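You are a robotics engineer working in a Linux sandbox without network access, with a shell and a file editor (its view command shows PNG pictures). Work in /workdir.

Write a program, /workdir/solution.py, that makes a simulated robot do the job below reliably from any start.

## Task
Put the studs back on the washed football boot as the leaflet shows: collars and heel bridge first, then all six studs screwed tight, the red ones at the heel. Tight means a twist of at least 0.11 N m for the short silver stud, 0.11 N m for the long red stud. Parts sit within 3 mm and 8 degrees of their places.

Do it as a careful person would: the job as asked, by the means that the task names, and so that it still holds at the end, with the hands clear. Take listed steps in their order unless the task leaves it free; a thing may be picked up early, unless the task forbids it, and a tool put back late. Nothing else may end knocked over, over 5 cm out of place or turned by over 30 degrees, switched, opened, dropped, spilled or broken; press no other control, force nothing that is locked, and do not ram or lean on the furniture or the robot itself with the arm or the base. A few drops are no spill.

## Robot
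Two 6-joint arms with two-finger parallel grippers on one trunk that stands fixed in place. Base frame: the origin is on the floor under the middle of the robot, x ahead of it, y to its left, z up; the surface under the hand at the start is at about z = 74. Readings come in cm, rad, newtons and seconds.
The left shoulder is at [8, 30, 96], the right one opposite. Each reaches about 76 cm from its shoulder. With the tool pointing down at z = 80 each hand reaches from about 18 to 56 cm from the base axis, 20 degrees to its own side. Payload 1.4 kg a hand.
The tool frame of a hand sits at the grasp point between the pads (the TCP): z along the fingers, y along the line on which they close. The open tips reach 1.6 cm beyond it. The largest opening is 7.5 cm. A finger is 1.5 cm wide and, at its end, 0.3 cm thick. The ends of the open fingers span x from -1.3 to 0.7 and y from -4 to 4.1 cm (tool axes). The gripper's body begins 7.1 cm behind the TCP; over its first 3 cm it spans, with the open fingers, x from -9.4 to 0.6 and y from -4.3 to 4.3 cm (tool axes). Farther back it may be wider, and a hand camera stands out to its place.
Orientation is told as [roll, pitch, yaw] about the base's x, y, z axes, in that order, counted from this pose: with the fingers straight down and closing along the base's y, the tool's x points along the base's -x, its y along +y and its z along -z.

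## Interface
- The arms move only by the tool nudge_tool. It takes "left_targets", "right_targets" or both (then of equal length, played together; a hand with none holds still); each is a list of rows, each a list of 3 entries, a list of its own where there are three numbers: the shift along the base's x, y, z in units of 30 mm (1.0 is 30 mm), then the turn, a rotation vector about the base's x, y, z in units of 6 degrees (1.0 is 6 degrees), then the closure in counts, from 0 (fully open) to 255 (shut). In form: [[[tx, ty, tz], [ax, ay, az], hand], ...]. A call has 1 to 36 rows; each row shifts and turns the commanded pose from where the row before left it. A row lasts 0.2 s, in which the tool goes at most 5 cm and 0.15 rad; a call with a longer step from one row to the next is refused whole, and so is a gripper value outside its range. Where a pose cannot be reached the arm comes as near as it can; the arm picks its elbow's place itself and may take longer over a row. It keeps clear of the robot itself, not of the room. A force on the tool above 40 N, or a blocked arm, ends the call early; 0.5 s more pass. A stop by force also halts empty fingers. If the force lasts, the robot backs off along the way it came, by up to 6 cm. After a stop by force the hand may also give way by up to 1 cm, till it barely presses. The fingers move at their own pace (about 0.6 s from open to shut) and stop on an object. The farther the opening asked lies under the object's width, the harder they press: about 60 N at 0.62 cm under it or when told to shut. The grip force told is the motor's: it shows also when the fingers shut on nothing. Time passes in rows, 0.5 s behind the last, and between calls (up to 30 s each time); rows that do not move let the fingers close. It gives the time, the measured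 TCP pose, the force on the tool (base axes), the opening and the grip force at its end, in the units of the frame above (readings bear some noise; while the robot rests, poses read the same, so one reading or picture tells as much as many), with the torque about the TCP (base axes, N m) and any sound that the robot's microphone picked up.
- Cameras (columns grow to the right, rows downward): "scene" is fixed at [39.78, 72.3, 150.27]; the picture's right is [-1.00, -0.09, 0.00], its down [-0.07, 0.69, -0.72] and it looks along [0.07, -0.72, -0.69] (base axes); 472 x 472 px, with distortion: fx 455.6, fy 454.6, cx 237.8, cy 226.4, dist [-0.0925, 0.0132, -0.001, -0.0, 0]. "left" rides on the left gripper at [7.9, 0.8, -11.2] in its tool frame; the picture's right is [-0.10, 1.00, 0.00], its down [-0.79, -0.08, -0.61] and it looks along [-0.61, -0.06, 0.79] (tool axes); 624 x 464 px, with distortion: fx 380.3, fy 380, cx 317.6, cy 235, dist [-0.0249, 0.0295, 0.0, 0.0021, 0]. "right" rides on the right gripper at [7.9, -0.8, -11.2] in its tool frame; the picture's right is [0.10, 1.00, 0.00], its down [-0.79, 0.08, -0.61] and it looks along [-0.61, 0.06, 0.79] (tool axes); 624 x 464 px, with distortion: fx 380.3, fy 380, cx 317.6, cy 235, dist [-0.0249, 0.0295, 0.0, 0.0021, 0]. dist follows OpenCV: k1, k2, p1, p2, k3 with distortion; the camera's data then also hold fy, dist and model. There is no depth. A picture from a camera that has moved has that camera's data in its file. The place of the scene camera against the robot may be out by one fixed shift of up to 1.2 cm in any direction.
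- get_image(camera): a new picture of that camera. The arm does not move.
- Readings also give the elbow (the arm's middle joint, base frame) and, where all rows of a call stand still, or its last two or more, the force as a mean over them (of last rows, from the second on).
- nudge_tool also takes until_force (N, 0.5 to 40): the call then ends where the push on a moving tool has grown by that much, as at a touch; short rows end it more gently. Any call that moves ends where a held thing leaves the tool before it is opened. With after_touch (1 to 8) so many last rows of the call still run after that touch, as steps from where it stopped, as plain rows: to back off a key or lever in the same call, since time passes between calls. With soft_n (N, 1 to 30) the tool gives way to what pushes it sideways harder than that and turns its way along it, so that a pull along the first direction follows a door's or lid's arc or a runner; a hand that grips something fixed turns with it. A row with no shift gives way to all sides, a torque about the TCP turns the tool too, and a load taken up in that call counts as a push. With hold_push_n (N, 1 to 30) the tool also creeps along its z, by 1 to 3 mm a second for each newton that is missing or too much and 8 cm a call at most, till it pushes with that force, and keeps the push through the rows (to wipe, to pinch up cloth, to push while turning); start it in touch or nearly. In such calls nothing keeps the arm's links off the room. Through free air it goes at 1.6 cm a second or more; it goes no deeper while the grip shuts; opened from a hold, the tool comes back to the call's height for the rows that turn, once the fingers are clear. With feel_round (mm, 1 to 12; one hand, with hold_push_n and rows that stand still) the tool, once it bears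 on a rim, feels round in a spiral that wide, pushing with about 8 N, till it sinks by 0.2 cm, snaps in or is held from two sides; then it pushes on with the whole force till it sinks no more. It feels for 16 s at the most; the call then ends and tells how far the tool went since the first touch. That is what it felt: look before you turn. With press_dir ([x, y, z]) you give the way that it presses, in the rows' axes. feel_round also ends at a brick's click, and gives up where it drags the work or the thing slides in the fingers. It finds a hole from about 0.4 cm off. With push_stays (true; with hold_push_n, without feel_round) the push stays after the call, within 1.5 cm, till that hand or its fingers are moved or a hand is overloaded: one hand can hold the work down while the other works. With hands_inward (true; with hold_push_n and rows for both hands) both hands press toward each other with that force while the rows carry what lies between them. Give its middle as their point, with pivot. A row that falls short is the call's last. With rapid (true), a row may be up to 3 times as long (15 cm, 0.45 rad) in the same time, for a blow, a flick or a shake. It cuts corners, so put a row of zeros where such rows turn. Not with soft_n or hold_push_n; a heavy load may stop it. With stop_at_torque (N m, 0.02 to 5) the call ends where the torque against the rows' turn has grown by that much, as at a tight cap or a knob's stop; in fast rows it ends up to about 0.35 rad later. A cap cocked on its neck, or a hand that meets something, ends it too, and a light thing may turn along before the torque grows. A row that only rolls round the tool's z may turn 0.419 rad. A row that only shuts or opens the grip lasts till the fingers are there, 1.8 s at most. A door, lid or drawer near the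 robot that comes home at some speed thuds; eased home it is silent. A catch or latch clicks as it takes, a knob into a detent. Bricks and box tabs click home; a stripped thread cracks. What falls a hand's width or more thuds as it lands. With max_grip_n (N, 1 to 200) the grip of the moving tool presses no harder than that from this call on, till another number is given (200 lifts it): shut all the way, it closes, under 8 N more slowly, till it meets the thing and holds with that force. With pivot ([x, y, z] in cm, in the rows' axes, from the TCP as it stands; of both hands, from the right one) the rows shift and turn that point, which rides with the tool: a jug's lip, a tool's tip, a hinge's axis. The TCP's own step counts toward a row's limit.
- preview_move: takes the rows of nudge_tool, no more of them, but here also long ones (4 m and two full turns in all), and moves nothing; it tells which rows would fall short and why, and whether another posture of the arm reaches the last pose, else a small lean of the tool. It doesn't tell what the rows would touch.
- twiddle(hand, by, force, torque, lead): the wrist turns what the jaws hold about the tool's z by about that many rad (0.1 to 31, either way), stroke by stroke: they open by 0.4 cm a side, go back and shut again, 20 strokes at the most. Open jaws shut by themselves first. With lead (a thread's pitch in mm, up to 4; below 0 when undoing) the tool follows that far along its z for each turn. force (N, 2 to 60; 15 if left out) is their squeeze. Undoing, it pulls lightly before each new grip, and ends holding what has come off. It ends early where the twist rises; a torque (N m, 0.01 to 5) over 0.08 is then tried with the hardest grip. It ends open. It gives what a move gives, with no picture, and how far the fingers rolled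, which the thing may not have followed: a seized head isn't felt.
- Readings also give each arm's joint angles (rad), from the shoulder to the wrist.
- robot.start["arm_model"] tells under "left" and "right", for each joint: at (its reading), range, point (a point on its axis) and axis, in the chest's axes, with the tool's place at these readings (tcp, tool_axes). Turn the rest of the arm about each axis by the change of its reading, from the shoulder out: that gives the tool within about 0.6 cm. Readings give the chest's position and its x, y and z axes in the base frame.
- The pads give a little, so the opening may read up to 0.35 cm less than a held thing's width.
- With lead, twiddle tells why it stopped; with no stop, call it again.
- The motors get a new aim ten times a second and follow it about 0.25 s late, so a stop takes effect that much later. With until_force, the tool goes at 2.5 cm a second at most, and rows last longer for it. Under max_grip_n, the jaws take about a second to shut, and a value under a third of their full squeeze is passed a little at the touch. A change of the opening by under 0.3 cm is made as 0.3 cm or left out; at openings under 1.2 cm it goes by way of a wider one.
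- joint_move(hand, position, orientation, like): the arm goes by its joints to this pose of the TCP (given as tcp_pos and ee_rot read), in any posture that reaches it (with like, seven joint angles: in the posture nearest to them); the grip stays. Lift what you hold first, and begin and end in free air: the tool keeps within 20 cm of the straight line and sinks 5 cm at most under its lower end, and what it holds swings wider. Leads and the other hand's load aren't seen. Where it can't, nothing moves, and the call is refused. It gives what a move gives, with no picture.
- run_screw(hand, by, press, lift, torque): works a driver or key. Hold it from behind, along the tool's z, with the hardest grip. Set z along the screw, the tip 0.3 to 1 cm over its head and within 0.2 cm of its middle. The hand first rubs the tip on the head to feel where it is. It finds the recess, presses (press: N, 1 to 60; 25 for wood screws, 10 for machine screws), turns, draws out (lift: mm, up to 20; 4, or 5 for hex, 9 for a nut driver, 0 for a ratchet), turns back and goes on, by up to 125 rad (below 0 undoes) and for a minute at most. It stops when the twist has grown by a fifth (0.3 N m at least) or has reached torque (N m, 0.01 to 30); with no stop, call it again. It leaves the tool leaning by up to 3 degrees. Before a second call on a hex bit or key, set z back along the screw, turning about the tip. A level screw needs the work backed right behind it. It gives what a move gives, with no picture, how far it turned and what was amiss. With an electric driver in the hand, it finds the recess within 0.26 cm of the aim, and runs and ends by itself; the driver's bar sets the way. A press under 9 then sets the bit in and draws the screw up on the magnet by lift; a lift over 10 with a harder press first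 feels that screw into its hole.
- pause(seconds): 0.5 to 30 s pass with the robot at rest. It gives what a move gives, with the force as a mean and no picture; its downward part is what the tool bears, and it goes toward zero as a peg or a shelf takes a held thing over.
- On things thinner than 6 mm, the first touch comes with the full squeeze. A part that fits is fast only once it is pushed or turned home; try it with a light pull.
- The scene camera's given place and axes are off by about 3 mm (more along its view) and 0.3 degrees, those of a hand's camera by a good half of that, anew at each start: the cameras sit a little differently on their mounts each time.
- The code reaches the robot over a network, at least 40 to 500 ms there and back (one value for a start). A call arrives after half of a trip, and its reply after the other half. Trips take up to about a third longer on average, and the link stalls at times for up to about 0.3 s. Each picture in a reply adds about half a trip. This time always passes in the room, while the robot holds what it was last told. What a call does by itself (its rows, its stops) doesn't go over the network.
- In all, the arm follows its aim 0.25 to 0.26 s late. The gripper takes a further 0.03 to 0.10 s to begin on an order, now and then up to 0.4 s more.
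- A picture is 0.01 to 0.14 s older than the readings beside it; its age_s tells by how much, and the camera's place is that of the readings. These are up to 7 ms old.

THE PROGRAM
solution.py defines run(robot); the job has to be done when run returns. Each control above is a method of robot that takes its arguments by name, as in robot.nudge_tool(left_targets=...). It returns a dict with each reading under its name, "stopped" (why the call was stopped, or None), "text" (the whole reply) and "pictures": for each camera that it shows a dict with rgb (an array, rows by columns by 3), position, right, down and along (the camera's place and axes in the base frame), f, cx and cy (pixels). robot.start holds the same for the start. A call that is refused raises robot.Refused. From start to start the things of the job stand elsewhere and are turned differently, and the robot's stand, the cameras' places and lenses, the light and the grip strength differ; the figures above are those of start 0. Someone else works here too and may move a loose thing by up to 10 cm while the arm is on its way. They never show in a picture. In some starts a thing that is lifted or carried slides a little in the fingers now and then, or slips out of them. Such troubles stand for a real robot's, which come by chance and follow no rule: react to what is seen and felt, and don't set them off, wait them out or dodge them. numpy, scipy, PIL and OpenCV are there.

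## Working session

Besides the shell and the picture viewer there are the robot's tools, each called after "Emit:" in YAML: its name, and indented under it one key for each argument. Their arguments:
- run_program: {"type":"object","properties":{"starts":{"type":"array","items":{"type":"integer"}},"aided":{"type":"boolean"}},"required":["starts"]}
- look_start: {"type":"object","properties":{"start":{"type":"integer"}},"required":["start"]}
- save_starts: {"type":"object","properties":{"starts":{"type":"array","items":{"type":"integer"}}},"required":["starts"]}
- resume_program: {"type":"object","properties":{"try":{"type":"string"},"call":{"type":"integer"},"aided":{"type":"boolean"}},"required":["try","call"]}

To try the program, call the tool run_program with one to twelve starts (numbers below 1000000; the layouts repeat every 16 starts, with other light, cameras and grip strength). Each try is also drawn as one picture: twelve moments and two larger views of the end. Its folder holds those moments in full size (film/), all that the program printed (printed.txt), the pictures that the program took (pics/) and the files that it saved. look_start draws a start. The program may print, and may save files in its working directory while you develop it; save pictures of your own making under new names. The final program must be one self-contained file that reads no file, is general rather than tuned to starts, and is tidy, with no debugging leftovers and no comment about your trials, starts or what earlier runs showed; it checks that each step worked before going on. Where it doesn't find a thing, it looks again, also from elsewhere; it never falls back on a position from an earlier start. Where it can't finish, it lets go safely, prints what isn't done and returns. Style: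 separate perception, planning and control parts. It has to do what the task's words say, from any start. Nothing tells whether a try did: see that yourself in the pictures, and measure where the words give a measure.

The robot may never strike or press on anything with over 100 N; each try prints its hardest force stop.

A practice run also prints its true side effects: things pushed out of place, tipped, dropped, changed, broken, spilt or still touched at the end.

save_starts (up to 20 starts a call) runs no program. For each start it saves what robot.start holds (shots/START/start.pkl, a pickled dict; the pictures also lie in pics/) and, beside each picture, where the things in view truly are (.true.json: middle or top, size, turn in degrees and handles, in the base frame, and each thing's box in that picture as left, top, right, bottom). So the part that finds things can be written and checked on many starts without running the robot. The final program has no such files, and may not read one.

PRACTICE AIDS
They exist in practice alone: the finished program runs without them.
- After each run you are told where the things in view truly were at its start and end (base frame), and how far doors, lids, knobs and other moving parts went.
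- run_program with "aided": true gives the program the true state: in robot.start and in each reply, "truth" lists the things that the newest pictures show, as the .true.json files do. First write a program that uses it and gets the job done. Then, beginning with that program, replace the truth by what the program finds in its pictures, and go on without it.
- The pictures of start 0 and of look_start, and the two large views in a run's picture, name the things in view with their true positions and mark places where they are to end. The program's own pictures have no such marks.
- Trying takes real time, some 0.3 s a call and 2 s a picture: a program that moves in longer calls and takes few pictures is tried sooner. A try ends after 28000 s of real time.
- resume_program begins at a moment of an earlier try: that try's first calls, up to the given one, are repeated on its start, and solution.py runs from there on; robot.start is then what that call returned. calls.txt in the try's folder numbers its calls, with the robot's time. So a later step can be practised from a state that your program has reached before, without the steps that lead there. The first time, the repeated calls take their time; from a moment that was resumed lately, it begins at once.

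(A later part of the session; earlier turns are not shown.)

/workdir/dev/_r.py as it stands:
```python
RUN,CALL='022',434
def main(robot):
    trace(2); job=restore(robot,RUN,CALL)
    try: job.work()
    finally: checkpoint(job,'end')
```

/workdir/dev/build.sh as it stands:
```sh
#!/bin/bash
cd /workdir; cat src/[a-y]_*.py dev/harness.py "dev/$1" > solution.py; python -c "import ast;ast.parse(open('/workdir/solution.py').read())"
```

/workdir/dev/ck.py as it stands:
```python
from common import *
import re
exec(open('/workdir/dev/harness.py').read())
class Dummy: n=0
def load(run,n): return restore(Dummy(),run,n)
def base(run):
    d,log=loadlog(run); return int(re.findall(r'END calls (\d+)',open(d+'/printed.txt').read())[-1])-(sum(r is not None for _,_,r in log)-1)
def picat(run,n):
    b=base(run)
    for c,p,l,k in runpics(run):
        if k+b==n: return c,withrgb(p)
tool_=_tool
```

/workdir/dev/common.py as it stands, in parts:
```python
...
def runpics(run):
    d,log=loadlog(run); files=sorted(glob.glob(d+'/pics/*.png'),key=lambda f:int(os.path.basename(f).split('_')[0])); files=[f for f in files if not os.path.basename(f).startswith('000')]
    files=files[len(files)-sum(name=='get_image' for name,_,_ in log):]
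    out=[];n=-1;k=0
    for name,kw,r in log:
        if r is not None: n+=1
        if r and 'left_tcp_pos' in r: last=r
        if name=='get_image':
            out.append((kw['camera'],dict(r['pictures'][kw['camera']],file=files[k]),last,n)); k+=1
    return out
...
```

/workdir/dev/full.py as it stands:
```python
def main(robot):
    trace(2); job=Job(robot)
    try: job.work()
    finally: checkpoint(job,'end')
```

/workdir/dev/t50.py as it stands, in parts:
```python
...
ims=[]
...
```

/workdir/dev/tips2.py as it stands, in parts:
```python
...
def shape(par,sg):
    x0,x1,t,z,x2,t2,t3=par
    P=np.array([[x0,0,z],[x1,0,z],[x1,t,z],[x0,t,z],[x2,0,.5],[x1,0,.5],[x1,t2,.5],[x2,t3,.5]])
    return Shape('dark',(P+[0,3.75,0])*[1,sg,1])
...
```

Emit:
run_program:
  starts: [200,201,202,203,204,205,206,207]

```text
start 200: the program ran to its end; ended at 1973 s after 1099 calls; force stops 0; side effects: none; picture: runs/032_start200/film.png
truly, at the start (base frame, cm): yellow stud collar middle [59.0, 24.9, 74.5], turned -152.0 degrees; yellow stud collar middle [46.2, 43.6, 74.5], turned -119.0 degrees; yellow stud collar middle [42.0, 13.8, 74.5], turned -110.0 degrees; yellow stud collar middle [50.2, 27.0, 74.5], turned 44.0 degrees; white heel bridge middle [73.9, 21.4, 74.5], turned -144.0 degrees; short silver stud middle [45.2, -27.4, 76.0], turned -76.0 degrees; short silver stud middle [46.3, -31.9, 76.0], turned -59.0 degrees; short silver stud middle [49.5, -26.3, 76.0], turned -42.0 degrees; short silver stud middle [50.7, -30.8, 76.0], turned -25.0 degrees; long red stud middle [53.9, -25.2, 76.3], turned -8.0 degrees; long red stud middle [55.0, -29.7, 76.3], turned 9.0 degrees; stud block middle [50.1, -28.5, 75.0], turned -76.0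 degrees; leaflet middle [78.1, -9.7, 87.3], turned -95.0 degrees
truly, at the end (base frame, cm): yellow stud collar middle [52.8, -1.0, 89.8], turned 175.0 degrees; yellow stud collar middle [46.7, -1.0, 89.8], turned 178.0 degrees; yellow stud collar middle [52.4, -7.0, 89.8], turned -136.0 degrees; yellow stud collar middle [48.0, -7.0, 89.8], turned 6.0 degrees; white heel bridge middle [50.0, 11.7, 89.8], turned -90.0 degrees; short silver stud middle [52.4, -7.0, 90.3], turned -73.0 degrees; short silver stud middle [48.0, -7.0, 90.3], turned -55.0 degrees; short silver stud middle [52.8, -1.0, 90.3], turned -54.0 degrees; short silver stud middle [46.6, -1.0, 90.3], turned -3.0 degrees; long red stud middle [52.0, 11.8, 90.6], turned 14.0 degrees; long red stud middle [48.0, 11.8, 90.6], turned 21.0 degrees; stud block middle [49.3, -28.5, 75.0], turned -76.0 degrees

start 201: the program ran to its end; ended at 2127 s after 1078 calls; force stops 0; side effects: none; picture: runs/032_start201/film.png
truly, at the start (base frame, cm): yellow stud collar middle [55.9, 29.4, 74.5], turned 89.0 degrees; yellow stud collar middle [50.0, 43.9, 74.5], turned 97.0 degrees; yellow stud collar middle [62.4, 25.1, 74.5], turned 43.0 degrees; yellow stud collar middle [52.0, 31.0, 74.5], turned -163.0 degrees; white heel bridge middle [67.0, 39.3, 74.5], turned 174.0 degrees; short silver stud middle [40.2, -14.7, 76.0], turned -79.0 degrees; short silver stud middle [41.1, -19.2, 76.0], turned -62.0 degrees; short silver stud middle [44.6, -13.8, 76.0], turned -45.0 degrees; short silver stud middle [45.5, -18.4, 76.0], turned -28.0 degrees; long red stud middle [49.0, -13.0, 76.3], turned -11.0 degrees; long red stud middle [49.9, -17.5, 76.3], turned 6.0 degrees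; stud block middle [45.0, -16.1, 75.0], turned -79.0 degrees
truly, at the end (base frame, cm): yellow stud collar middle [53.0, -2.0, 89.8], turned 39.0 degrees; yellow stud collar middle [57.4, -2.0, 89.8], turned 44.0 degrees; yellow stud collar middle [51.7, 4.0, 89.8], turned 19.0 degrees; yellow stud collar middle [57.8, 4.0, 89.8], turned 164.0 degrees; white heel bridge middle [55.0, 16.8, 89.8], turned 89.0 degrees; short silver stud middle [53.0, -2.0, 90.3], turned -100.0 degrees; short silver stud middle [51.7, 4.0, 90.3], turned -118.0 degrees; short silver stud middle [57.8, 4.0, 90.3], turned -56.0 degrees; short silver stud middle [57.4, -2.0, 90.3], turned -60.0 degrees; long red stud middle [57.0, 16.8, 90.6], turned -23.0 degrees; long red stud middle [53.0, 16.8, 90.6], turned 9.0 degrees; black drip cup middle [-1.7, -73.3, 75.0], turned 175.0 degrees

start 202: the program ran to its end; ended at 2352 s after 1246 calls; force stops 0; side effects: none; picture: runs/032_start202/film.png
truly, at the start (base frame, cm): yellow stud collar middle [44.3, 9.0, 74.5], turned 70.0 degrees; yellow stud collar middle [54.3, 18.0, 74.5], turned 164.0 degrees; yellow stud collar middle [62.2, 15.8, 74.5], turned -111.0 degrees; yellow stud collar middle [57.8, 25.8, 74.5], turned -54.0 degrees; white heel bridge middle [64.9, 26.1, 74.5], turned 172.0 degrees; short silver stud middle [48.2, -18.5, 76.0], turned -113.0 degrees; short silver stud middle [46.4, -22.7, 76.0], turned -96.0 degrees; short silver stud middle [52.3, -20.3, 76.0], turned -79.0 degrees; short silver stud middle [50.5, -24.5, 76.0], turned -62.0 degrees; long red stud middle [56.4, -22.0, 76.3], turned -45.0 degrees; long red stud middle [54.6, -26.2, 76.3], turned -28.0 degrees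; stud block middle [51.4, -22.4, 75.0], turned -113.0 degrees
truly, at the end (base frame, cm): yellow stud collar middle [57.4, -12.0, 89.8], turned 26.0 degrees; yellow stud collar middle [57.9, -6.0, 89.8], turned 153.0 degrees; yellow stud collar middle [53.0, -12.0, 89.8], turned -169.0 degrees; yellow stud collar middle [51.6, -6.0, 89.8], turned -100.0 degrees; white heel bridge middle [55.0, 6.7, 89.8], turned 90.0 degrees; short silver stud middle [53.0, -12.0, 90.3], turned -124.0 degrees; short silver stud middle [57.8, -6.0, 90.3], turned -121.0 degrees; short silver stud middle [51.6, -6.0, 90.3], turned -117.0 degrees; short silver stud middle [57.4, -12.0, 90.3], turned -62.0 degrees; long red stud middle [57.0, 6.8, 90.6], turned -47.0 degrees; long red stud middle [71.1, 9.7, 74.7], turned 113.0 degrees
Trouble: the red stud does not stand in its socket.
Trouble: no red stud is to be seen within reach.
Trouble: no red stud is to be seen within reach.
Trouble: no red stud is to be seen within reach.
Trouble: no red stud is to be seen within reach.
Not done: 1 x red stud

start 203: the program ran to its end; ended at 2045 s after 1049 calls; force stops 0; side effects: none; picture: runs/032_start203/film.png
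truly, at the start (base frame, cm): yellow stud collar middle [34.4, 21.8, 74.5], turned -31.0 degrees; yellow stud collar middle [53.1, 35.2, 74.5], turned -27.0 degrees; yellow stud collar middle [42.1, 18.1, 74.5], turned -71.0 degrees; yellow stud collar middle [56.0, 14.2, 74.5], turned -29.0 degrees; white heel bridge middle [68.3, 28.4, 74.5], turned -101.0 degrees; short silver stud middle [43.7, -22.5, 76.0], turned -89.0 degrees; short silver stud middle [43.8, -27.1, 76.0], turned -72.0 degrees; short silver stud middle [48.2, -22.4, 76.0], turned -55.0 degrees; short silver stud middle [48.3, -27.0, 76.0], turned -38.0 degrees; long red stud middle [52.7, -22.3, 76.3], turned -21.0 degrees; long red stud middle [52.8, -26.9, 76.3], turned -4.0 degrees; stud block middle [48.3, -24.7, 75.0], turned -89.0 degrees; leaflet middle [75.0, -5.9, 87.3], turned -96.0 degrees
truly, at the end (base frame, cm): yellow stud collar middle [52.9, -6.0, 89.8], turned -74.0 degrees; yellow stud collar middle [48.0, -12.0, 89.8], turned -82.0 degrees; yellow stud collar middle [52.4, -12.0, 89.8], turned -105.0 degrees; yellow stud collar middle [46.6, -6.0, 89.8], turned -12.0 degrees; white heel bridge middle [50.0, 6.8, 89.8], turned -91.0 degrees; short silver stud middle [52.4, -12.0, 90.3], turned -112.0 degrees; short silver stud middle [48.0, -12.0, 90.3], turned -53.0 degrees; short silver stud middle [46.6, -6.0, 90.3], turned -58.0 degrees; short silver stud middle [52.9, -6.0, 90.3], turned -37.0 degrees; long red stud middle [48.0, 6.8, 90.6], turned -52.0 degrees; long red stud middle [52.0, 6.8, 90.6], turned 11.0 degrees; stud block middle [47.5, -24.7, 75.0], turned -89.0 degrees

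start 204: the program ran to its end; ended at 2031 s after 1040 calls; force stops 0; side effects: none; picture: runs/032_start204/film.png
truly, at the start (base frame, cm): yellow stud collar middle [36.8, 15.6, 74.5], turned -67.0 degrees; yellow stud collar middle [53.1, 26.3, 74.5], turned 59.0 degrees; yellow stud collar middle [39.7, 5.4, 74.5], turned 8.0 degrees; yellow stud collar middle [57.5, 24.2, 74.5], turned -6.0 degrees; short silver stud middle [43.2, -34.8, 76.0], turned -69.0 degrees; short silver stud middle [44.8, -39.1, 76.0], turned -52.0 degrees; short silver stud middle [47.4, -33.2, 76.0], turned -35.0 degrees; short silver stud middle [49.0, -37.4, 76.0], turned -18.0 degrees; long red stud middle [51.6, -31.5, 76.3], turned -1.0 degrees; long red stud middle [53.2, -35.8, 76.3], turned 16.0 degrees; stud block middle [48.2, -35.3, 75.0], turned -69.0 degrees
truly, at the end (base frame, cm): yellow stud collar middle [52.4, -17.0, 89.8], turned -137.0 degrees; yellow stud collar middle [48.0, -17.0, 89.8], turned -8.0 degrees; yellow stud collar middle [52.8, -11.1, 89.8], turned -52.0 degrees; yellow stud collar middle [46.7, -11.0, 89.8], turned -82.0 degrees; white heel bridge middle [49.9, 1.8, 89.8], turned 90.0 degrees; short silver stud middle [52.4, -17.0, 90.3], turned -66.0 degrees; short silver stud middle [48.0, -17.0, 90.3], turned -80.0 degrees; short silver stud middle [46.6, -11.0, 90.3], turned -41.0 degrees; short silver stud middle [52.8, -11.0, 90.3], turned -50.0 degrees; long red stud middle [52.0, 1.8, 90.6], turned -9.0 degrees; long red stud middle [48.0, 1.8, 90.6], turned -2.0 degrees; stud block middle [47.2, -35.2, 75.0], turned -69.0 degrees

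start 205: the program ran to its end; ended at 2151 s after 1069 calls; force stops 0; side effects: none; picture: runs/032_start205/film.png
truly, at the start (base frame, cm): yellow stud collar middle [45.4, 22.4, 74.5], turned -78.0 degrees; yellow stud collar middle [51.4, 23.0, 74.5], turned -81.0 degrees; yellow stud collar middle [59.1, 17.1, 74.5], turned 92.0 degrees; yellow stud collar middle [43.6, 28.3, 74.5], turned -114.0 degrees; white heel bridge middle [59.0, 33.9, 74.5], turned 153.0 degrees; short silver stud middle [41.2, -24.9, 76.0], turned -66.0 degrees; short silver stud middle [43.1, -29.1, 76.0], turned -49.0 degrees; short silver stud middle [45.3, -23.1, 76.0], turned -32.0 degrees; short silver stud middle [47.2, -27.3, 76.0], turned -15.0 degrees; long red stud middle [49.4, -21.2, 76.3], turned 2.0 degrees; long red stud middle [51.3, -25.4, 76.3], turned 19.0 degrees; stud block middle [46.2, -25.2, 75.0], turned -66.0 degrees; leaflet middle [79.8, -12.8, 87.3], turned -107.0 degrees
truly, at the end (base frame, cm): yellow stud collar middle [57.4, -12.0, 89.8], turned -108.0 degrees; yellow stud collar middle [53.1, -12.0, 89.8], turned -158.0 degrees; yellow stud collar middle [57.9, -6.0, 89.8], turned 73.0 degrees; yellow stud collar middle [51.7, -6.0, 89.8], turned -163.0 degrees; white heel bridge middle [55.0, 6.9, 89.8], turned 90.0 degrees; short silver stud middle [57.9, -6.0, 90.3], turned -90.0 degrees; short silver stud middle [53.0, -12.0, 90.3], turned -96.0 degrees; short silver stud middle [51.6, -6.0, 90.3], turned -89.0 degrees; short silver stud middle [57.4, -12.0, 90.3], turned -45.0 degrees; long red stud middle [57.0, 6.8, 90.6], turned -57.0 degrees; long red stud middle [53.0, 6.8, 90.6], turned 8.0 degrees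; stud block middle [45.6, -25.2, 75.0], turned -64.0 degrees

start 206: the program ran to its end; ended at 2153 s after 1157 calls; force stops 0; side effects: none; picture: runs/032_start206/film.png
truly, at the start (base frame, cm): yellow stud collar middle [41.6, 39.6, 74.5], turned 118.0 degrees; yellow stud collar middle [57.2, 41.9, 74.5], turned -98.0 degrees; yellow stud collar middle [61.6, 27.4, 74.5], turned -64.0 degrees; yellow stud collar middle [43.0, 49.6, 74.5], turned -170.0 degrees; white heel bridge middle [67.7, 37.2, 74.5], turned -142.0 degrees; short silver stud middle [42.8, -2.7, 76.0], turned -128.0 degrees; short silver stud middle [48.3, -20.0, 74.7], turned -84.0 degrees; short silver stud middle [46.3, -5.4, 76.0], turned -94.0 degrees; short silver stud middle [43.5, -9.1, 76.0], turned -77.0 degrees; long red stud middle [49.8, -8.2, 76.3], turned -60.0 degrees; long red stud middle [47.0, -11.8, 76.3], turned -43.0 degrees; stud block middle [44.9, -7.2, 75.0], turned -128.0 degrees; leaflet middle [80.5, 10.3, 87.3], turned -93.0 degrees
truly, at the end (base frame, cm): yellow stud collar middle [52.8, 9.0, 89.8], turned 67.0 degrees; yellow stud collar middle [52.5, 3.0, 89.8], turned -170.0 degrees; yellow stud collar middle [46.6, 9.0, 89.8], turned -82.0 degrees; yellow stud collar middle [48.0, 3.0, 89.8], turned 119.0 degrees; white heel bridge middle [50.0, 21.7, 89.8], turned -90.0 degrees; short silver stud middle [48.0, 3.0, 90.3], turned -171.0 degrees; short silver stud middle [46.7, 9.0, 90.3], turned 27.0 degrees; short silver stud middle [52.9, 9.0, 90.3], turned -109.0 degrees; short silver stud middle [52.4, 3.0, 90.3], turned -90.0 degrees; long red stud middle [48.0, 21.8, 90.6], turned -103.0 degrees; long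 red stud middle [52.0, 21.8, 90.6], turned -44.0 degrees; black drip cup middle [-6.7, -68.3, 75.0], turned 175.0 degrees
Trouble: the fingers missed the silver stud.

start 207: the program ran to its end; ended at 1960 s after 1153 calls; force stops 0; side effects: none; picture: runs/032_start207/film.png
truly, at the start (base frame, cm): yellow stud collar middle [33.5, 26.0, 74.5], turned 90.0 degrees; yellow stud collar middle [42.1, 32.7, 74.5], turned -157.0 degrees; yellow stud collar middle [54.2, 26.4, 74.5], turned 79.0 degrees; yellow stud collar middle [48.2, 29.9, 74.5], turned -100.0 degrees; white heel bridge middle [57.3, 38.0, 74.5], turned 168.0 degrees; short silver stud middle [49.4, -20.0, 76.0], turned -85.0 degrees; short silver stud middle [49.8, -24.6, 76.0], turned -68.0 degrees; short silver stud middle [53.9, -19.6, 76.0], turned -51.0 degrees; short silver stud middle [54.3, -24.2, 76.0], turned -34.0 degrees; long red stud middle [58.4, -19.2, 76.3], turned -17.0 degrees; long red stud middle [58.8, -23.8, 76.3], turned 0.0 degrees; stud block middle [54.1, -21.9, 75.0], turned -85.0 degrees; leaflet middle [71.6, 11.6, 87.3], turned -91.0 degrees
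truly, at the end (base frame, cm): yellow stud collar middle [52.4, -2.0, 89.8], turned 48.0 degrees; yellow stud collar middle [52.8, 4.0, 89.8], turned 145.0 degrees; yellow stud collar middle [46.6, 4.0, 89.8], turned -20.0 degrees; yellow stud collar middle [48.0, -2.0, 89.8], turned -150.0 degrees; white heel bridge middle [50.0, 16.8, 89.8], turned 90.0 degrees; short silver stud middle [46.7, 4.0, 90.3], turned -40.0 degrees; short silver stud middle [48.0, -2.0, 90.3], turned -54.0 degrees; short silver stud middle [52.8, 4.0, 90.3], turned -44.0 degrees; short silver stud middle [52.4, -2.0, 90.3], turned -80.0 degrees; long red stud middle [48.0, 16.8, 90.6], turned -14.0 degrees; long red stud middle [52.0, 16.8, 90.6], turned -29.0 degrees; black drip cup middle [-6.7, -73.3, 75.0], turned 175.0 degrees
```

```bash
cd /workdir; ls runs/032_start202 | head -20; ls runs/032_start202/pics | wc -l; ls runs/032_start202/pics | tail -150 | grep png | tr '\n' ' '; grep -n "" runs/032_start202/calls.txt | sed -n '1,5p'; cat dev/mm.py; cat dev/pb.py
```

```text
calls.txt
film
film.png
pics
printed.txt
solution.py
434
247_right.png 255_right.png 259_right.png 264_right.png 266_right.png 269_right.png 272_right.png 275_right.png 282_right.png 286_right.png 298_right.png 307_right.png 309_right.png 312_right.png 343_right.png 377_right.png 414_right.png 427_right.png 430_right.png 433_right.png 440_right.png 445_right.png 456_right.png 465_right.png 467_right.png 469_right.png 505_right.png 532_right.png 570_right.png 588_right.png 591_right.png 594_right.png 600_right.png 602_right.png 614_right.png 622_right.png 624_right.png 627_right.png 655_right.png 684_right.png 720_right.png 733_right.png 737_right.png 740_right.png 748_right.png 750_right.png 762_right.png 771_right.png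 773_right.png 776_right.png 804_right.png 831_right.png 867_right.png 880_right.png 883_right.png 887_right.png 895_right.png 898_right.png 915_right.png 926_left.png 928_left.png 931_left.png 938_left.png 941_left.png 944_left.png 948_left.png 952_left.png 957_scene.png 959_right.png 962_right.png 965_right.png 972_right.png 975_right.png 988_right.png 999_left.png 1:1 2.7 s nudge_tool
2:2 5.4 s nudge_tool
3:3 6.9 s nudge_tool
4:4 9.7 s nudge_tool
5:5 9.9 s get_image
import sys,glob,os,numpy as np,cv2
# usage: mm.py cols scale run:n[,n|a-b] ...   (env CROP)
cols,scale=int(sys.argv[1]),float(sys.argv[2]); ims=[]
for arg in sys.argv[3:]:
    run,ns=arg.split(':'); d=(glob.glob('/workdir/runs/%s'%run.replace('_','_start')) or glob.glob('/workdir/runs/%s*'%run))[0]; files=sorted(glob.glob(d+'/fit_*.jpg'))
    for a in ns.split(','):
        lo,hi=(map(int,a.split('-')) if '-' in a else (int(a),int(a)))
        for f in files:
            if lo<=int(f[-8:-4])<=hi:
                im=cv2.imread(f)
                if os.environ.get('CROP'): x0,y0,x1,y1=map(int,os.environ['CROP'].split(',')); im=im[y0:y1,x0:x1]
                im=cv2.resize(im,None,fx=scale,fy=scale,interpolation=cv2.INTER_AREA if scale<1 else cv2.INTER_CUBIC); cv2.putText(im,run[4:]+':'+str(int(f[-8:-4])),(4,18),0,.55,(0,255,255),2); ims.append(im)
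h=max(i.shape[0] for i in ims);w=max(i.shape[1] for i in ims); M=np.zeros(((len(ims)+cols-1)//cols*h,cols*w,3),np.uint8)
for k,i in enumerate(ims): M[k//cols*h:k//cols*h+i.shape[0],k%cols*w:k%cols*w+i.shape[1]]=i
cv2.imwrite('/workdir/pics/m.png',M)
exec(open("/workdir/dev/ck.py").read())
class Playback:
    Refused=RuntimeError
    def __init__(s,run):
        d,s.log=loadlog(run); s.start=dict(s.log[0][2]); s.k=0
        s.start['pictures']={c:withrgb(dict(p,file=d+'/pics/000_%s.png'%c)) for c,p in s.start['pictures'].items()}
        s.pics={n:p for c,p,l,n in runpics(run)}
    def __getattr__(s,name):
        def call(**kw):
            s.k+=1; nm,kw0,r=s.log[s.k]; assert nm==name,(s.k,nm,name)
            return dict(r,pictures={kw['camera']:withrgb(s.pics[s.k])}) if name=='get_image' else r
        return call
def snap(name,obj):
    with open('/tmp/snap/%s.pkl'%name,'wb') as f: _Pick(f).dump(obj)
def unsnap(path):
    with open(path,'rb') as f: u=_Unpick(f); u.robot=None; return u.load()
```

View /workdir/runs/032_start202/film.png

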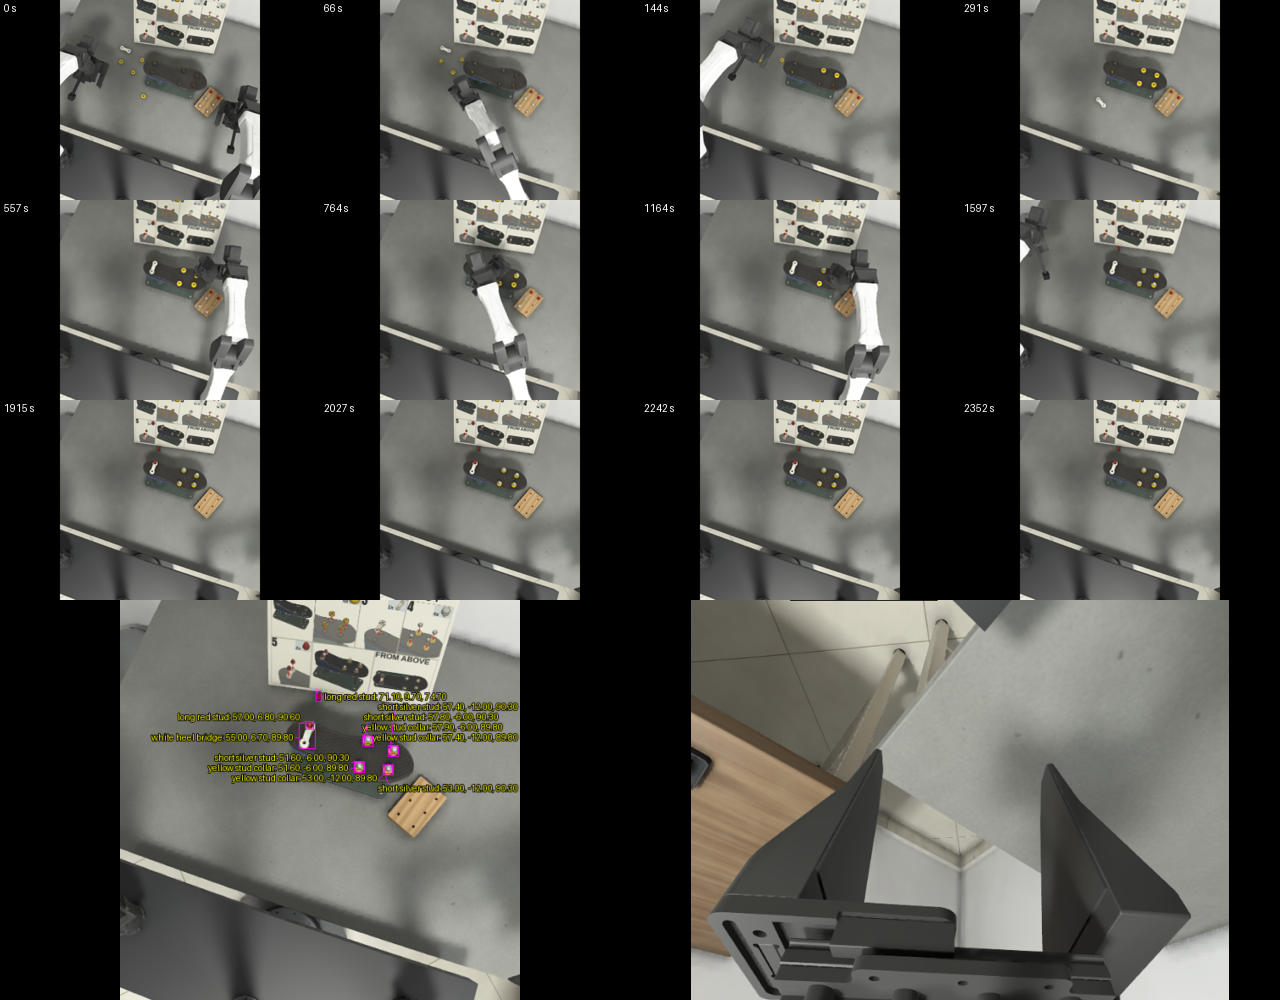

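```bash
cd /workdir; cat > dev/rawm.py <<'E'
import sys,glob,os,numpy as np,cv2
# usage: rawm.py cols scale run:a-b ...  raw pictures (hand pictures turned upright)
cols,scale=int(sys.argv[1]),float(sys.argv[2]); ims=[]
for arg in sys.argv[3:]:
    run,ns=arg.split(':'); d=(glob.glob('/workdir/runs/%s'%run.replace('_','_start')) or glob.glob('/workdir/runs/%s*'%run))[0]
    files=sorted(glob.glob(d+'/pics/*.png'),key=lambda f:int(os.path.basename(f).split('_')[0]))
    for a in ns.split(','):
        lo,hi=(map(int,a.split('-')) if '-' in a else (int(a),int(a)))
        for f in files:
            n=int(os.path.basename(f).split('_')[0])
            if lo<=n<=hi:
                im=cv2.imread(f)
                if 'scene' not in f: im=im[::-1,::-1].copy()
                if os.environ.get('CROP'): x0,y0,x1,y1=map(int,os.environ['CROP'].split(',')); im=im[y0:y1,x0:x1]
                im=cv2.resize(im,None,fx=scale,fy=scale,interpolation=cv2.INTER_AREA if scale<1 else cv2.INTER_CUBIC); cv2.putText(im,os.path.basename(f)[:-4],(4,18),0,.55,(0,255,255),2); ims.append(im)
h=max(i.shape[0] for i in ims);w=max(i.shape[1] for i in ims); M=np.zeros(((len(ims)+cols-1)//cols*h,cols*w,3),np.uint8)
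for k,i in enumerate(ims): M[k//cols*h:k//cols*h+i.shape[0],k%cols*w:k%cols*w+i.shape[1]]=i
cv2.imwrite('/workdir/pics/m.png',M)
E
CROP=150,150,480,420 python dev/rawm.py 4 1.1 032_202:883-952; sed -n '885,955p' runs/032_start202/calls.txt | tr '\n' ';'
```

```text
885 1584.8 s nudge_tool;886 1586.1 s nudge_tool;887 1586.3 s get_image;888 1588.7 s nudge_tool;889 1596.7 s nudge_tool;890 1600.4 s nudge_tool;891 1600.6 s get_image;892 1605.7 s nudge_tool;893 1605.9 s get_image;894 1608.6 s nudge_tool;895 1609.8 s nudge_tool;896 1610.0 s get_image;897 1611.7 s nudge_tool;898 1613.2 s nudge_tool;899 1613.5 s get_image;900 1614.8 s nudge_tool;901 1616.5 s nudge_tool;902 1618.3 s nudge_tool;903 1620.7 s nudge_tool;904 1623.3 s nudge_tool;905 1626.3 s nudge_tool;906 1626.6 s get_image;907 1628.5 s nudge_tool;908 1629.4 s nudge_tool;909 1629.6 s get_image;910 1631.0 s nudge_tool;911 1631.9 s nudge_tool;912 1632.8 s nudge_tool;913 1633.8 s nudge_tool;914 1634.7 s nudge_tool;915 1635.6 s nudge_tool;916 1636.6 s nudge_tool;917 1637.5 s nudge_tool;918 1638.4 s nudge_tool;919 1639.3 s nudge_tool;920 1640.3 s nudge_tool;921 1641.2 s nudge_tool;922 1641.4 s get_image;923 1642.6 s nudge_tool;924 1643.5 s nudge_tool;925 1645.9 s nudge_tool;926 1646.8 s nudge_tool;927 1648.0 s nudge_tool;928 1649.5 s nudge_tool;929 1652.3 s nudge_tool;930 1659.4 s nudge_tool;931 1667.4 s nudge_tool;932 1670.7 s nudge_tool;933 1670.9 s get_image;934 1675.2 s nudge_tool;935 1675.5 s get_image;936 1677.7 s nudge_tool;937 1678.6 s nudge_tool;938 1679.7 s nudge_tool;939 1679.9 s get_image;940 1681.3 s nudge_tool;941 1683.4 s nudge_tool;942 1687.3 s nudge_tool;943 1688.5 s nudge_tool;944 1692.4 s nudge_tool;945 1693.3 s nudge_tool;946 1695.1 s nudge_tool;947 1699.2 s nudge_tool;948 1700.8 s nudge_tool;949 1704.7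 s nudge_tool;950 1706.3 s nudge_tool;951 1710.7 s nudge_tool;952 1711.8 s nudge_tool;953 1715.8 s nudge_tool;954 1717.7 s nudge_tool;955 1721.8 s nudge_tool;
```

View /workdir/pics/m.png

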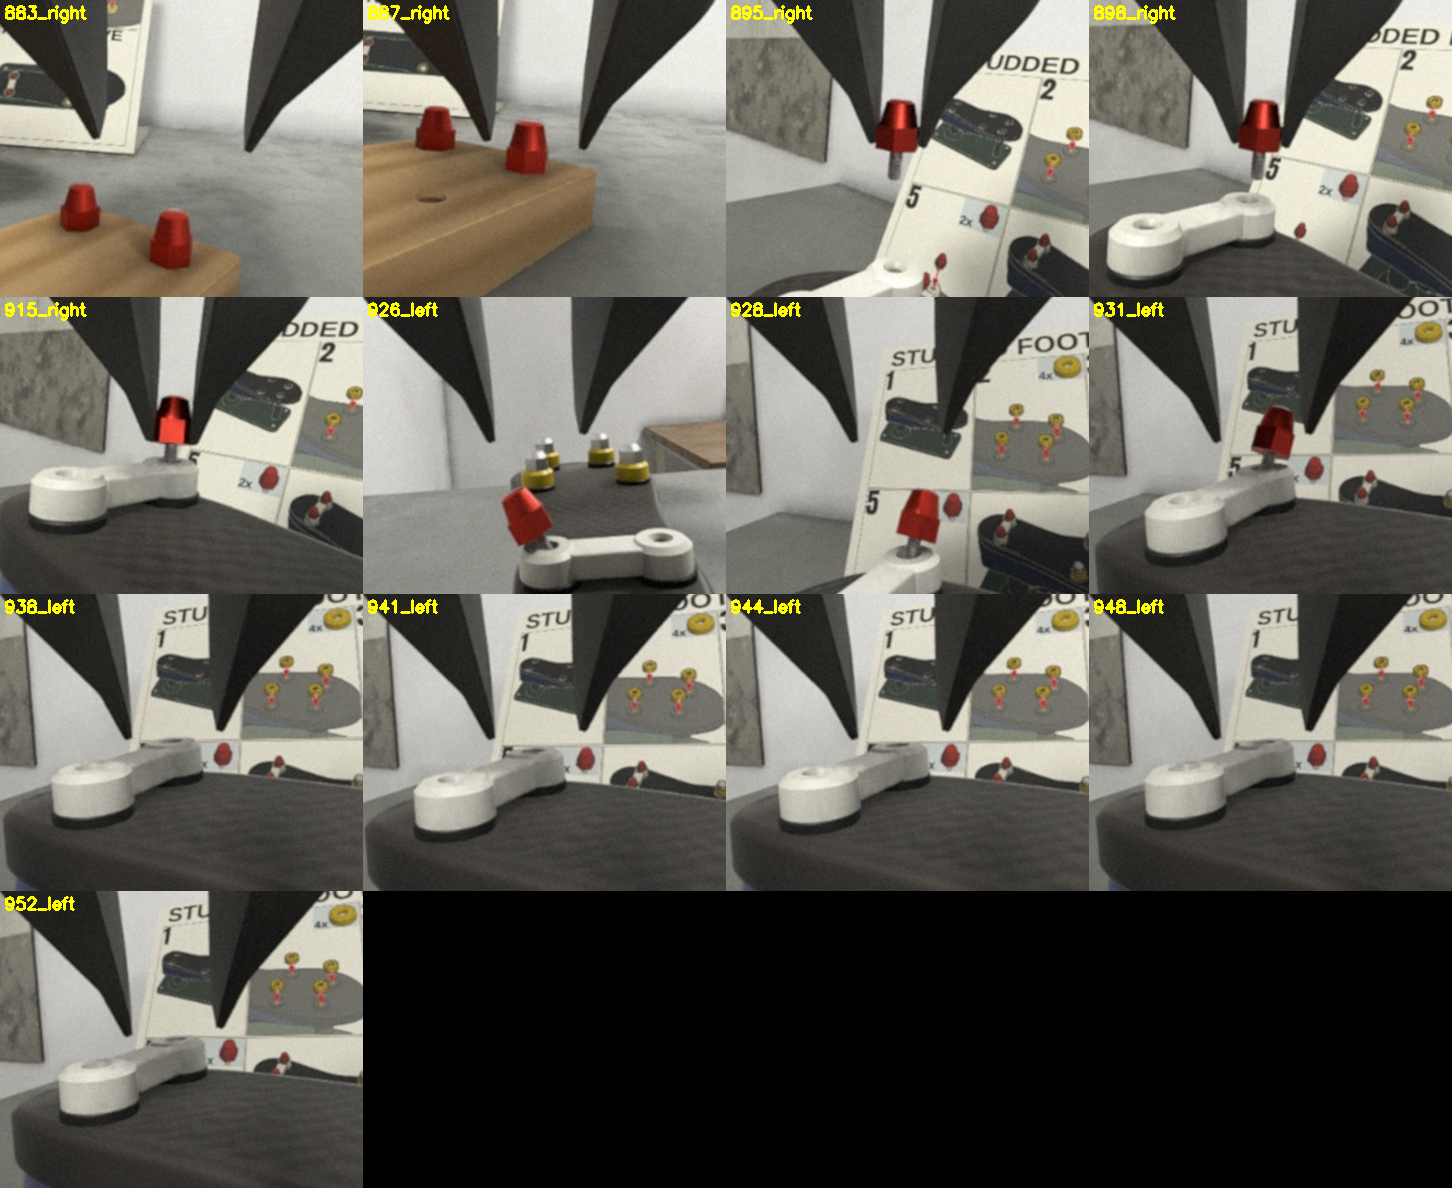

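```bash
cd /workdir; cat dev/resume.sh; cat dev/steps.py; wc -l runs/032_start202/calls.txt; dev/build.sh full.py
```

```text
#!/bin/bash
cd /workdir; (echo "RUN,CALL='$1',$2"; cat dev/${3:-res.py}) > dev/_r.py; dev/build.sh _r.py
from common import *
d,log=loadlog(sys.argv[1]); lo,hi=map(int,sys.argv[2].split('-')); aim={s:reading_pose(log[0][2],s) for s in SIDES}; prev=dict(aim)
for n,(name,kw,r) in enumerate(log):
    if name!='nudge_tool':
        if lo<=n<=hi: print(n,name,[(t['name'].split()[-1],t['centre'],t['yaw'],t['tilt']) for t in (r or {}).get('truth') or [] if len(sys.argv)>3 and sys.argv[3] in t['name'] and t['centre'][2]>80])
        continue
    s='left' if 'left_targets' in kw else 'right'; a0=aim[s]
    for row in kw[s+'_targets']: aim[s]=aim[s].twisted(np.r_[np.array(row[0])*3,np.array(row[1])*6*DEG])
    p=reading_pose(r,s); Z=rot_z(-(bearing(p.R[:,1])-np.pi/2))
    if lo<=n<=hi: print(n,s[0],len(kw[s+'_targets']),'cmd',Z@(aim[s].p-a0.p),'moved',Z@(p.p-prev[s].p),'lag',Z@(p.p-aim[s].p),'rotlag',np.round(Z@aim[s].twist_to(p)[3:]/DEG,1),'F',np.round(Z@np.array(r[s+'_force']),1),'w',r[s+'_gripper_width'],r['stopped'] or '')
    prev[s]=p
    if r['stopped']: aim[s]=p
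1246 runs/032_start202/calls.txt
```

Emit:
run_program:
  starts: [202]
  aided: true

```text
start 202: the program ran to its end; ended at 2191 s after 1152 calls; force stops 0; side effects: none; picture: runs/033_start202/film.png
truly, at the start (base frame, cm): yellow stud collar middle [44.3, 9.0, 74.5], turned 70.0 degrees; yellow stud collar middle [54.3, 18.0, 74.5], turned 164.0 degrees; yellow stud collar middle [62.2, 15.8, 74.5], turned -111.0 degrees; yellow stud collar middle [57.8, 25.8, 74.5], turned -54.0 degrees; white heel bridge middle [64.9, 26.1, 74.5], turned 172.0 degrees; short silver stud middle [48.2, -18.5, 76.0], turned -113.0 degrees; short silver stud middle [46.4, -22.7, 76.0], turned -96.0 degrees; short silver stud middle [52.3, -20.3, 76.0], turned -79.0 degrees; short silver stud middle [50.5, -24.5, 76.0], turned -62.0 degrees; long red stud middle [56.4, -22.0, 76.3], turned -45.0 degrees; long red stud middle [54.6, -26.2, 76.3], turned -28.0 degrees; stud block middle [51.4, -22.4, 75.0], turned -113.0 degrees
truly, at the end (base frame, cm): yellow stud collar middle [57.4, -12.0, 89.8], turned 32.0 degrees; yellow stud collar middle [53.0, -12.0, 89.8], turned 107.0 degrees; yellow stud collar middle [51.6, -6.0, 89.8], turned -140.0 degrees; yellow stud collar middle [57.8, -6.0, 89.8], turned -86.0 degrees; white heel bridge middle [55.0, 6.8, 89.8], turned 88.0 degrees; short silver stud middle [53.0, -12.0, 90.3], turned -143.0 degrees; short silver stud middle [57.9, -6.0, 90.3], turned -126.0 degrees; short silver stud middle [51.6, -6.0, 90.3], turned -115.0 degrees; short silver stud middle [57.4, -12.0, 90.3], turned -65.0 degrees; long red stud middle [53.0, 6.8, 90.6], turned -47.0 degrees; long red stud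 middle [57.0, 6.8, 90.6], turned -95.0 degrees
Trouble: the collar is not where it was.
END calls 1152 time 2191.3 cpu 51
```

```bash
cd /workdir; grep -n -E "CHECKPOINT|choose|lowered|started|sweep|tight|STOP|MISHAP" runs/033_start202/trace.txt | tail -32 | cut -c1-220; for f in runs/03[013]_*/trace.txt; do echo $f $(grep started $f | sed -e 's/.*started (\[//' -e 's/\]//' -e 's/)//' | awk -F', ' '{printf "%s/%s ", $3,$5}'); done
```

```text
295:593 sweep left 0.50 [ 52.   -11.57 -71.57]
296:593 sweep right 0.94 [ 33.    80.66 -39.34]
304:693  STOP stopped in row 3 (right hand): the held thing left the tool; the comma r p [ 54.13 -12.31  92.7 ] lag [0. 0. 0.] F [-1.4  0.  -1.6] w 0.06
305:694 MISHAP the right hand is empty |666 z-0.1 1.28 1.28 |670 z-0.1 1.28 1.28 1.28 1.28 1.28 1.28 1.28 |679 z-0.1 1.28 1.28 1.28 1.28 1.30 1.41 1.43 |689 z+0.0 1.43 1.47 1.30 1.36 
306:706 tight ([53.0, -12.0, 90.3], -143.0, 0) strokes 1 -0.1 :: |698 z-0.1 1.43 1.47 1.30 1.41 1.47 1.30 1.41 
307:706 CHECKPOINT Step(kind='silver stud', socket=array([ -3.3, -12.8,   0. ])) t=1277
308:706 choose 0.91 right silver stud [ 52.77 -20.42  76.  ] grip [ 53.65 -20.79  77.67] y-203 t53 to [52.1  -6.08 90.79]
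313:709 choose 0.91 right silver stud [ 52.75 -20.42  76.  ] grip [ 53.63 -20.8   77.67] y-203 t53 to [52.09 -6.09 90.79]
326:738 lowered [-0.19  0.05 -0.15] r p [51.11 -6.6  92.28] lag [-0.02 -0.04  0.94] F [-2.7 -2.9  6.2] w 1.28
330:745 started ([51.6, -6.0, 90.8], -150.0, 0)
331:745 sweep left 0.82 [ 52.    14.44 -90.56]
332:745 sweep right 0.94 [ 33.    87.41 -32.59]
340:853 tight ([51.6, -6.0, 90.3], -115.0, 0) strokes 19 +0.1 -0.1 +0.2 +0.0 +0.1 -0.0 +0.4 +0.0 -0.0 -0.0 +0.1 +0.1 +0.1 -0.1 +0.1 +0.1 -0.1 +0.0 -0.0 :: 1.28 |826 z-0.1 1.28 1.28 1.28 1.28 1.28 1.28 1.28 |835 z+0.0 1.2
341:853 CHECKPOINT Step(kind='red stud', socket=array([2., 0., 0.])) t=1563
342:853 choose 0.92 right red stud [ 55.12 -26.42  75.96] grip [ 55.94 -26.76  77.67] y-203 t50 to [57.44  6.68 90.79]
347:856 choose 0.92 right red stud [ 55.11 -26.42  75.95] grip [ 55.93 -26.77  77.67] y-203 t50 to [57.44  6.68 90.79]
360:883 lowered [ 0.18  0.03 -0.24] r p [56.91  6.29 92.21] lag [0.06 0.49 0.91] F [2.6 1.7 3.6] w 1.28
364:890 started ([57.0, 6.8, 91.1], -54.0, 0)
365:890 sweep left 0.91 [ 52.   35.6 -84.4]
366:890 sweep right 0.50 [52. 58. -2.]
375:1003  STOP stopped in row 3 (left hand): the held thing left the tool; the comman l p [56.39  8.2  92.76] lag [0. 0. 0.] F [0.8 0.  0.5] w 0.0
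376:1004 MISHAP the left hand is empty 1.28 |979 z-0.0 1.28 1.28 1.28 1.28 1.28 1.28 1.28 |989 z-0.2 1.30 1.30 1.30 1.32 1.34 1.47 1.39 |998 z+0.0 1.39 1.34 1.45 1.36 1.32 
377:1006 tight ([57.0, 6.8, 90.6], -95.0, 0) strokes 0  ::  
378:1006 CHECKPOINT Step(kind='red stud', socket=array([-2.,  0.,  0.])) t=1880
379:1006 choose 0.89 right red stud [ 56.84 -22.2   75.93] grip [ 57.72 -22.57  77.6 ] y-203 t53 to [53.41  6.67 90.82]
385:1009 choose 0.89 right red stud [ 56.83 -22.22  75.93] grip [ 57.71 -22.59  77.6 ] y-203 t53 to [53.41  6.67 90.82]
399:1036 lowered [ 0.27  0.06 -0.09] r p [52.89  6.3  92.32] lag [0.15 0.7  0.84] F [1.4 2.8 2.8] w 1.28
402:1043 started ([53.0, 6.8, 91.1], -70.0, 0)
403:1043 sweep left 0.93 [ 40.    33.79 -86.21]
404:1043 sweep right 0.51 [46.   67.73  7.73]
413:1149 tight ([53.0, 6.8, 90.6], -47.0, 0) strokes 19 +0.0 -0.1 -0.1 -0.0 -0.0 -0.2 -0.2 -0.0 +0.0 +0.1 -0.2 +0.1 +0.0 -0.1 +0.1 -0.1 +0.1 +0.1 -0.3 :: 1.28 |1122 z+0.1 1.28 1.28 1.28 1.28 1.28 1.28 1.28 |1131 z+0.1 1.
417:1152 CHECKPOINT end t=2191
runs/030_start100/trace.txt 90.8/0 90.8/0 90.8/0 90.8/0 91.1/0 91.1/0
runs/030_start101/trace.txt 90.8/0 90.8/0 90.8/0 90.8/0 91.1/0 91.1/0
runs/030_start102/trace.txt 90.8/0 90.8/0 90.8/0 90.8/0 91.1/0 91.1/0
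runs/030_start103/trace.txt 90.8/0 90.8/0 90.8/0 90.8/0 91.1/0 91.1/0
runs/030_start105/trace.txt 90.8/0 90.8/0 90.8/0 90.8/0 91.1/0 91.1/0
runs/030_start96/trace.txt 90.8/0 90.8/0 90.8/0 90.8/0 91.1/0 91.1/0
runs/030_start97/trace.txt 90.8/0 90.8/0
runs/030_start99/trace.txt 90.8/0 90.8/0 90.8/0 90.8/0 91.1/0 91.1/0
runs/031_start106/trace.txt 90.8/0 90.8/0 90.8/0 90.8/0 91.1/0 91.1/0
runs/031_start107/trace.txt 90.8/0 90.8/0 90.8/0 90.8/0 91.1/0 91.1/0
runs/031_start108/trace.txt 90.8/0 90.8/0 90.8/0 90.8/0 91.1/0 91.1/0
runs/031_start109/trace.txt 90.8/0 90.8/0 90.8/0 90.8/0 91.1/0 91.1/0
runs/031_start111/trace.txt 90.8/0 90.8/0 90.8/0 90.8/0 91.1/0 91.1/0
runs/031_start113/trace.txt 90.8/0 90.8/0 90.8/0 90.8/0 91.1/0 91.1/0
runs/031_start126/trace.txt 90.8/0 90.8/0 90.8/0 90.8/0 91.1/0 91.1/0
runs/031_start97/trace.txt 90.8/0 90.8/0 90.8/0 90.8/0 91.1/0 91.1/0
runs/033_start202/trace.txt 90.8/0 90.8/0 90.8/0 90.8/0 91.1/0 91.1/0
```

```bash
cd /workdir; ls runs/033_start202/pics | grep png | sort -n | awk -F_ '$1>860 && $1<905' | tr '\n' ' '; CROP=240,220,400,380 python dev/rawm.py 4 2.4 032_202:895-931 033_202:868-900; cd dev; python steps.py 033_202 868-892
```

```text
872_right.png 868 r 5 cmd [-0.43  0.12 15.43] moved [-0.47 -0.08 15.38] lag [-0.47 -0.08 -0.62] rotlag [ 0.1  0.7 -0.2] F [-3.   0.1 -2.2] w 1.28 
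869 r 14 cmd [23.82 22.28  0.78] moved [24.16 22.38  0.92] lag [-0.1   0.29 -0.48] rotlag [-0.   0.4  0. ] F [-12.7   1.   -3.6] w 1.28 
870 get_image []
871 r 4 cmd [ 0.06 -0.04 -1.63] moved [ 0.06 -0.2  -1.16] lag [-0.1   0.13 -0.01] rotlag [-0.2  0.1 -0.1] F [ 9.7 -1.   1. ] w 1.28 
872 r 2 cmd [ 0.01 -0.2  -0.44] moved [ 0.04 -0.05 -0.51] lag [-0.07  0.28 -0.09] rotlag [-0.3  0.6 -0.1] F [-6.   0.4 -0.8] w 1.28 
873 get_image []
874 r 2 cmd [-0.06 -0.1  -0.36] moved [-0.03 -0.09 -0.36] lag [-0.04  0.29 -0.09] rotlag [-0.3  0.8 -0. ] F [ 0.6 -0.   0. ] w 1.28 
875 r 1 cmd [-0.   -0.03 -0.25] moved [ 0.04 -0.06 -0.11] lag [0.   0.26 0.05] rotlag [-0.3  0.5 -0.1] F [ 0.  -0.3  1.2] w 1.28 
876 r 1 cmd [-0.03  0.01 -0.25] moved [-0.06  0.01 -0.31] lag [-0.03  0.26 -0.01] rotlag [-0.3  0.8 -0.2] F [0.8 1.  1.4] w 1.28 
877 r 1 cmd [-0.    0.   -0.25] moved [ 0.16 -0.01 -0.2 ] lag [0.14 0.24 0.04] rotlag [ 0.   0.1 -0. ] F [ 9.3 -1.6  0.9] w 1.28 
878 r 1 cmd [-0.    0.   -0.25] moved [ 0.04 -0.01 -0.3 ] lag [ 0.18  0.23 -0.01] rotlag [ 0.  -0.2  0.1] F [10.3 -2.   1.6] w 1.28 
879 r 1 cmd [-0.    0.   -0.25] moved [ 0.03  0.08 -0.26] lag [ 0.21  0.31 -0.02] rotlag [ 0.1 -0.3  0.2] F [2.5 0.6 1.2] w 1.28 
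880 r 1 cmd [ 0.   -0.   -0.25] moved [ 0.01 -0.02 -0.04] lag [0.22 0.29 0.19] rotlag [ 0.1 -0.3  0.2] F [2.5 0.7 3.7] w 1.28 
881 r 1 cmd [-0.   -0.   -0.25] moved [0.01 0.01 0.  ] lag [0.23 0.3  0.44] rotlag [ 0.1 -0.4  0.2] F [ 4.7 -0.6  4.3] w 1.28 
882 r 1 cmd [-0.08  0.   -0.25] moved [-0.01  0.01  0.01] lag [0.29 0.31 0.7 ] rotlag [ 0.  -1.   0.2] F [2.2 0.6 3.8] w 1.28 
883 r 1 cmd [-0.08  0.   -0.25] moved [-0.    0.01 -0.04] lag [0.37 0.32 0.91] rotlag [ 0.  -1.   0.2] F [ 3.1 -0.5  3.6] w 1.28 
884 get_image []
885 r 1 cmd [0.27 0.17 0.65] moved [0.04 0.23 0.04] lag [0.14 0.38 0.3 ] rotlag [ 0.1 -0.6  0.4] F [-7.6  1.1 -1.6] w 1.28 
886 r 1 cmd [-0.   -0.   -0.25] moved [-0.   -0.11  0.01] lag [0.14 0.27 0.56] rotlag [ 0.1 -0.6  0.3] F [-2.3  0.2  1. ] w 1.28 
887 r 7 cmd [-0.03  0.22 -0.04] moved [-0.1   0.22 -0.07] lag [-0.11  0.3   0.53] rotlag [ 0.3 -0.4  0.7] F [-5.9 -3.9 -0.6] w 1.28 
888 r 1 cmd [-0.08  0.21  0.37] moved [-0.08  0.12  0.05] lag [-0.11  0.21  0.21] rotlag [ 0.2 -0.2  0.6] F [-3.2 -3.3 -1.2] w 1.28 
889 r 1 cmd [0. 0. 0.] moved [-0.02 -0.03 -0.08] lag [-0.13  0.18  0.13] rotlag [0.2 0.1 0.4] F [-0.   0.8  1.1] w 2.98 
890 r 5 cmd [-0. -0.  3.] moved [-0.04  0.02  2.89] lag [-0.17  0.21  0.02] rotlag [0.2 0.2 0.3] F [-3.  -3.3 -0.8] w 2.98 
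891 r 11 cmd [-2.33 -7.3   8.02] moved [-2.18 -7.17  7.55] lag [-0.02  0.33 -0.45] rotlag [-0.3  0.3 -0.3] F [9.6 6.4 4.5] w 2.98 
892 r 32 cmd [ 13.36 -57.09  -3.3 ] moved [ 13.48 -57.41  -3.04] lag [-0.18 -0.18 -0.19] rotlag [ 0.1  0.5 -0. ] F [2.4 0.4 1.4] w 2.98 
```

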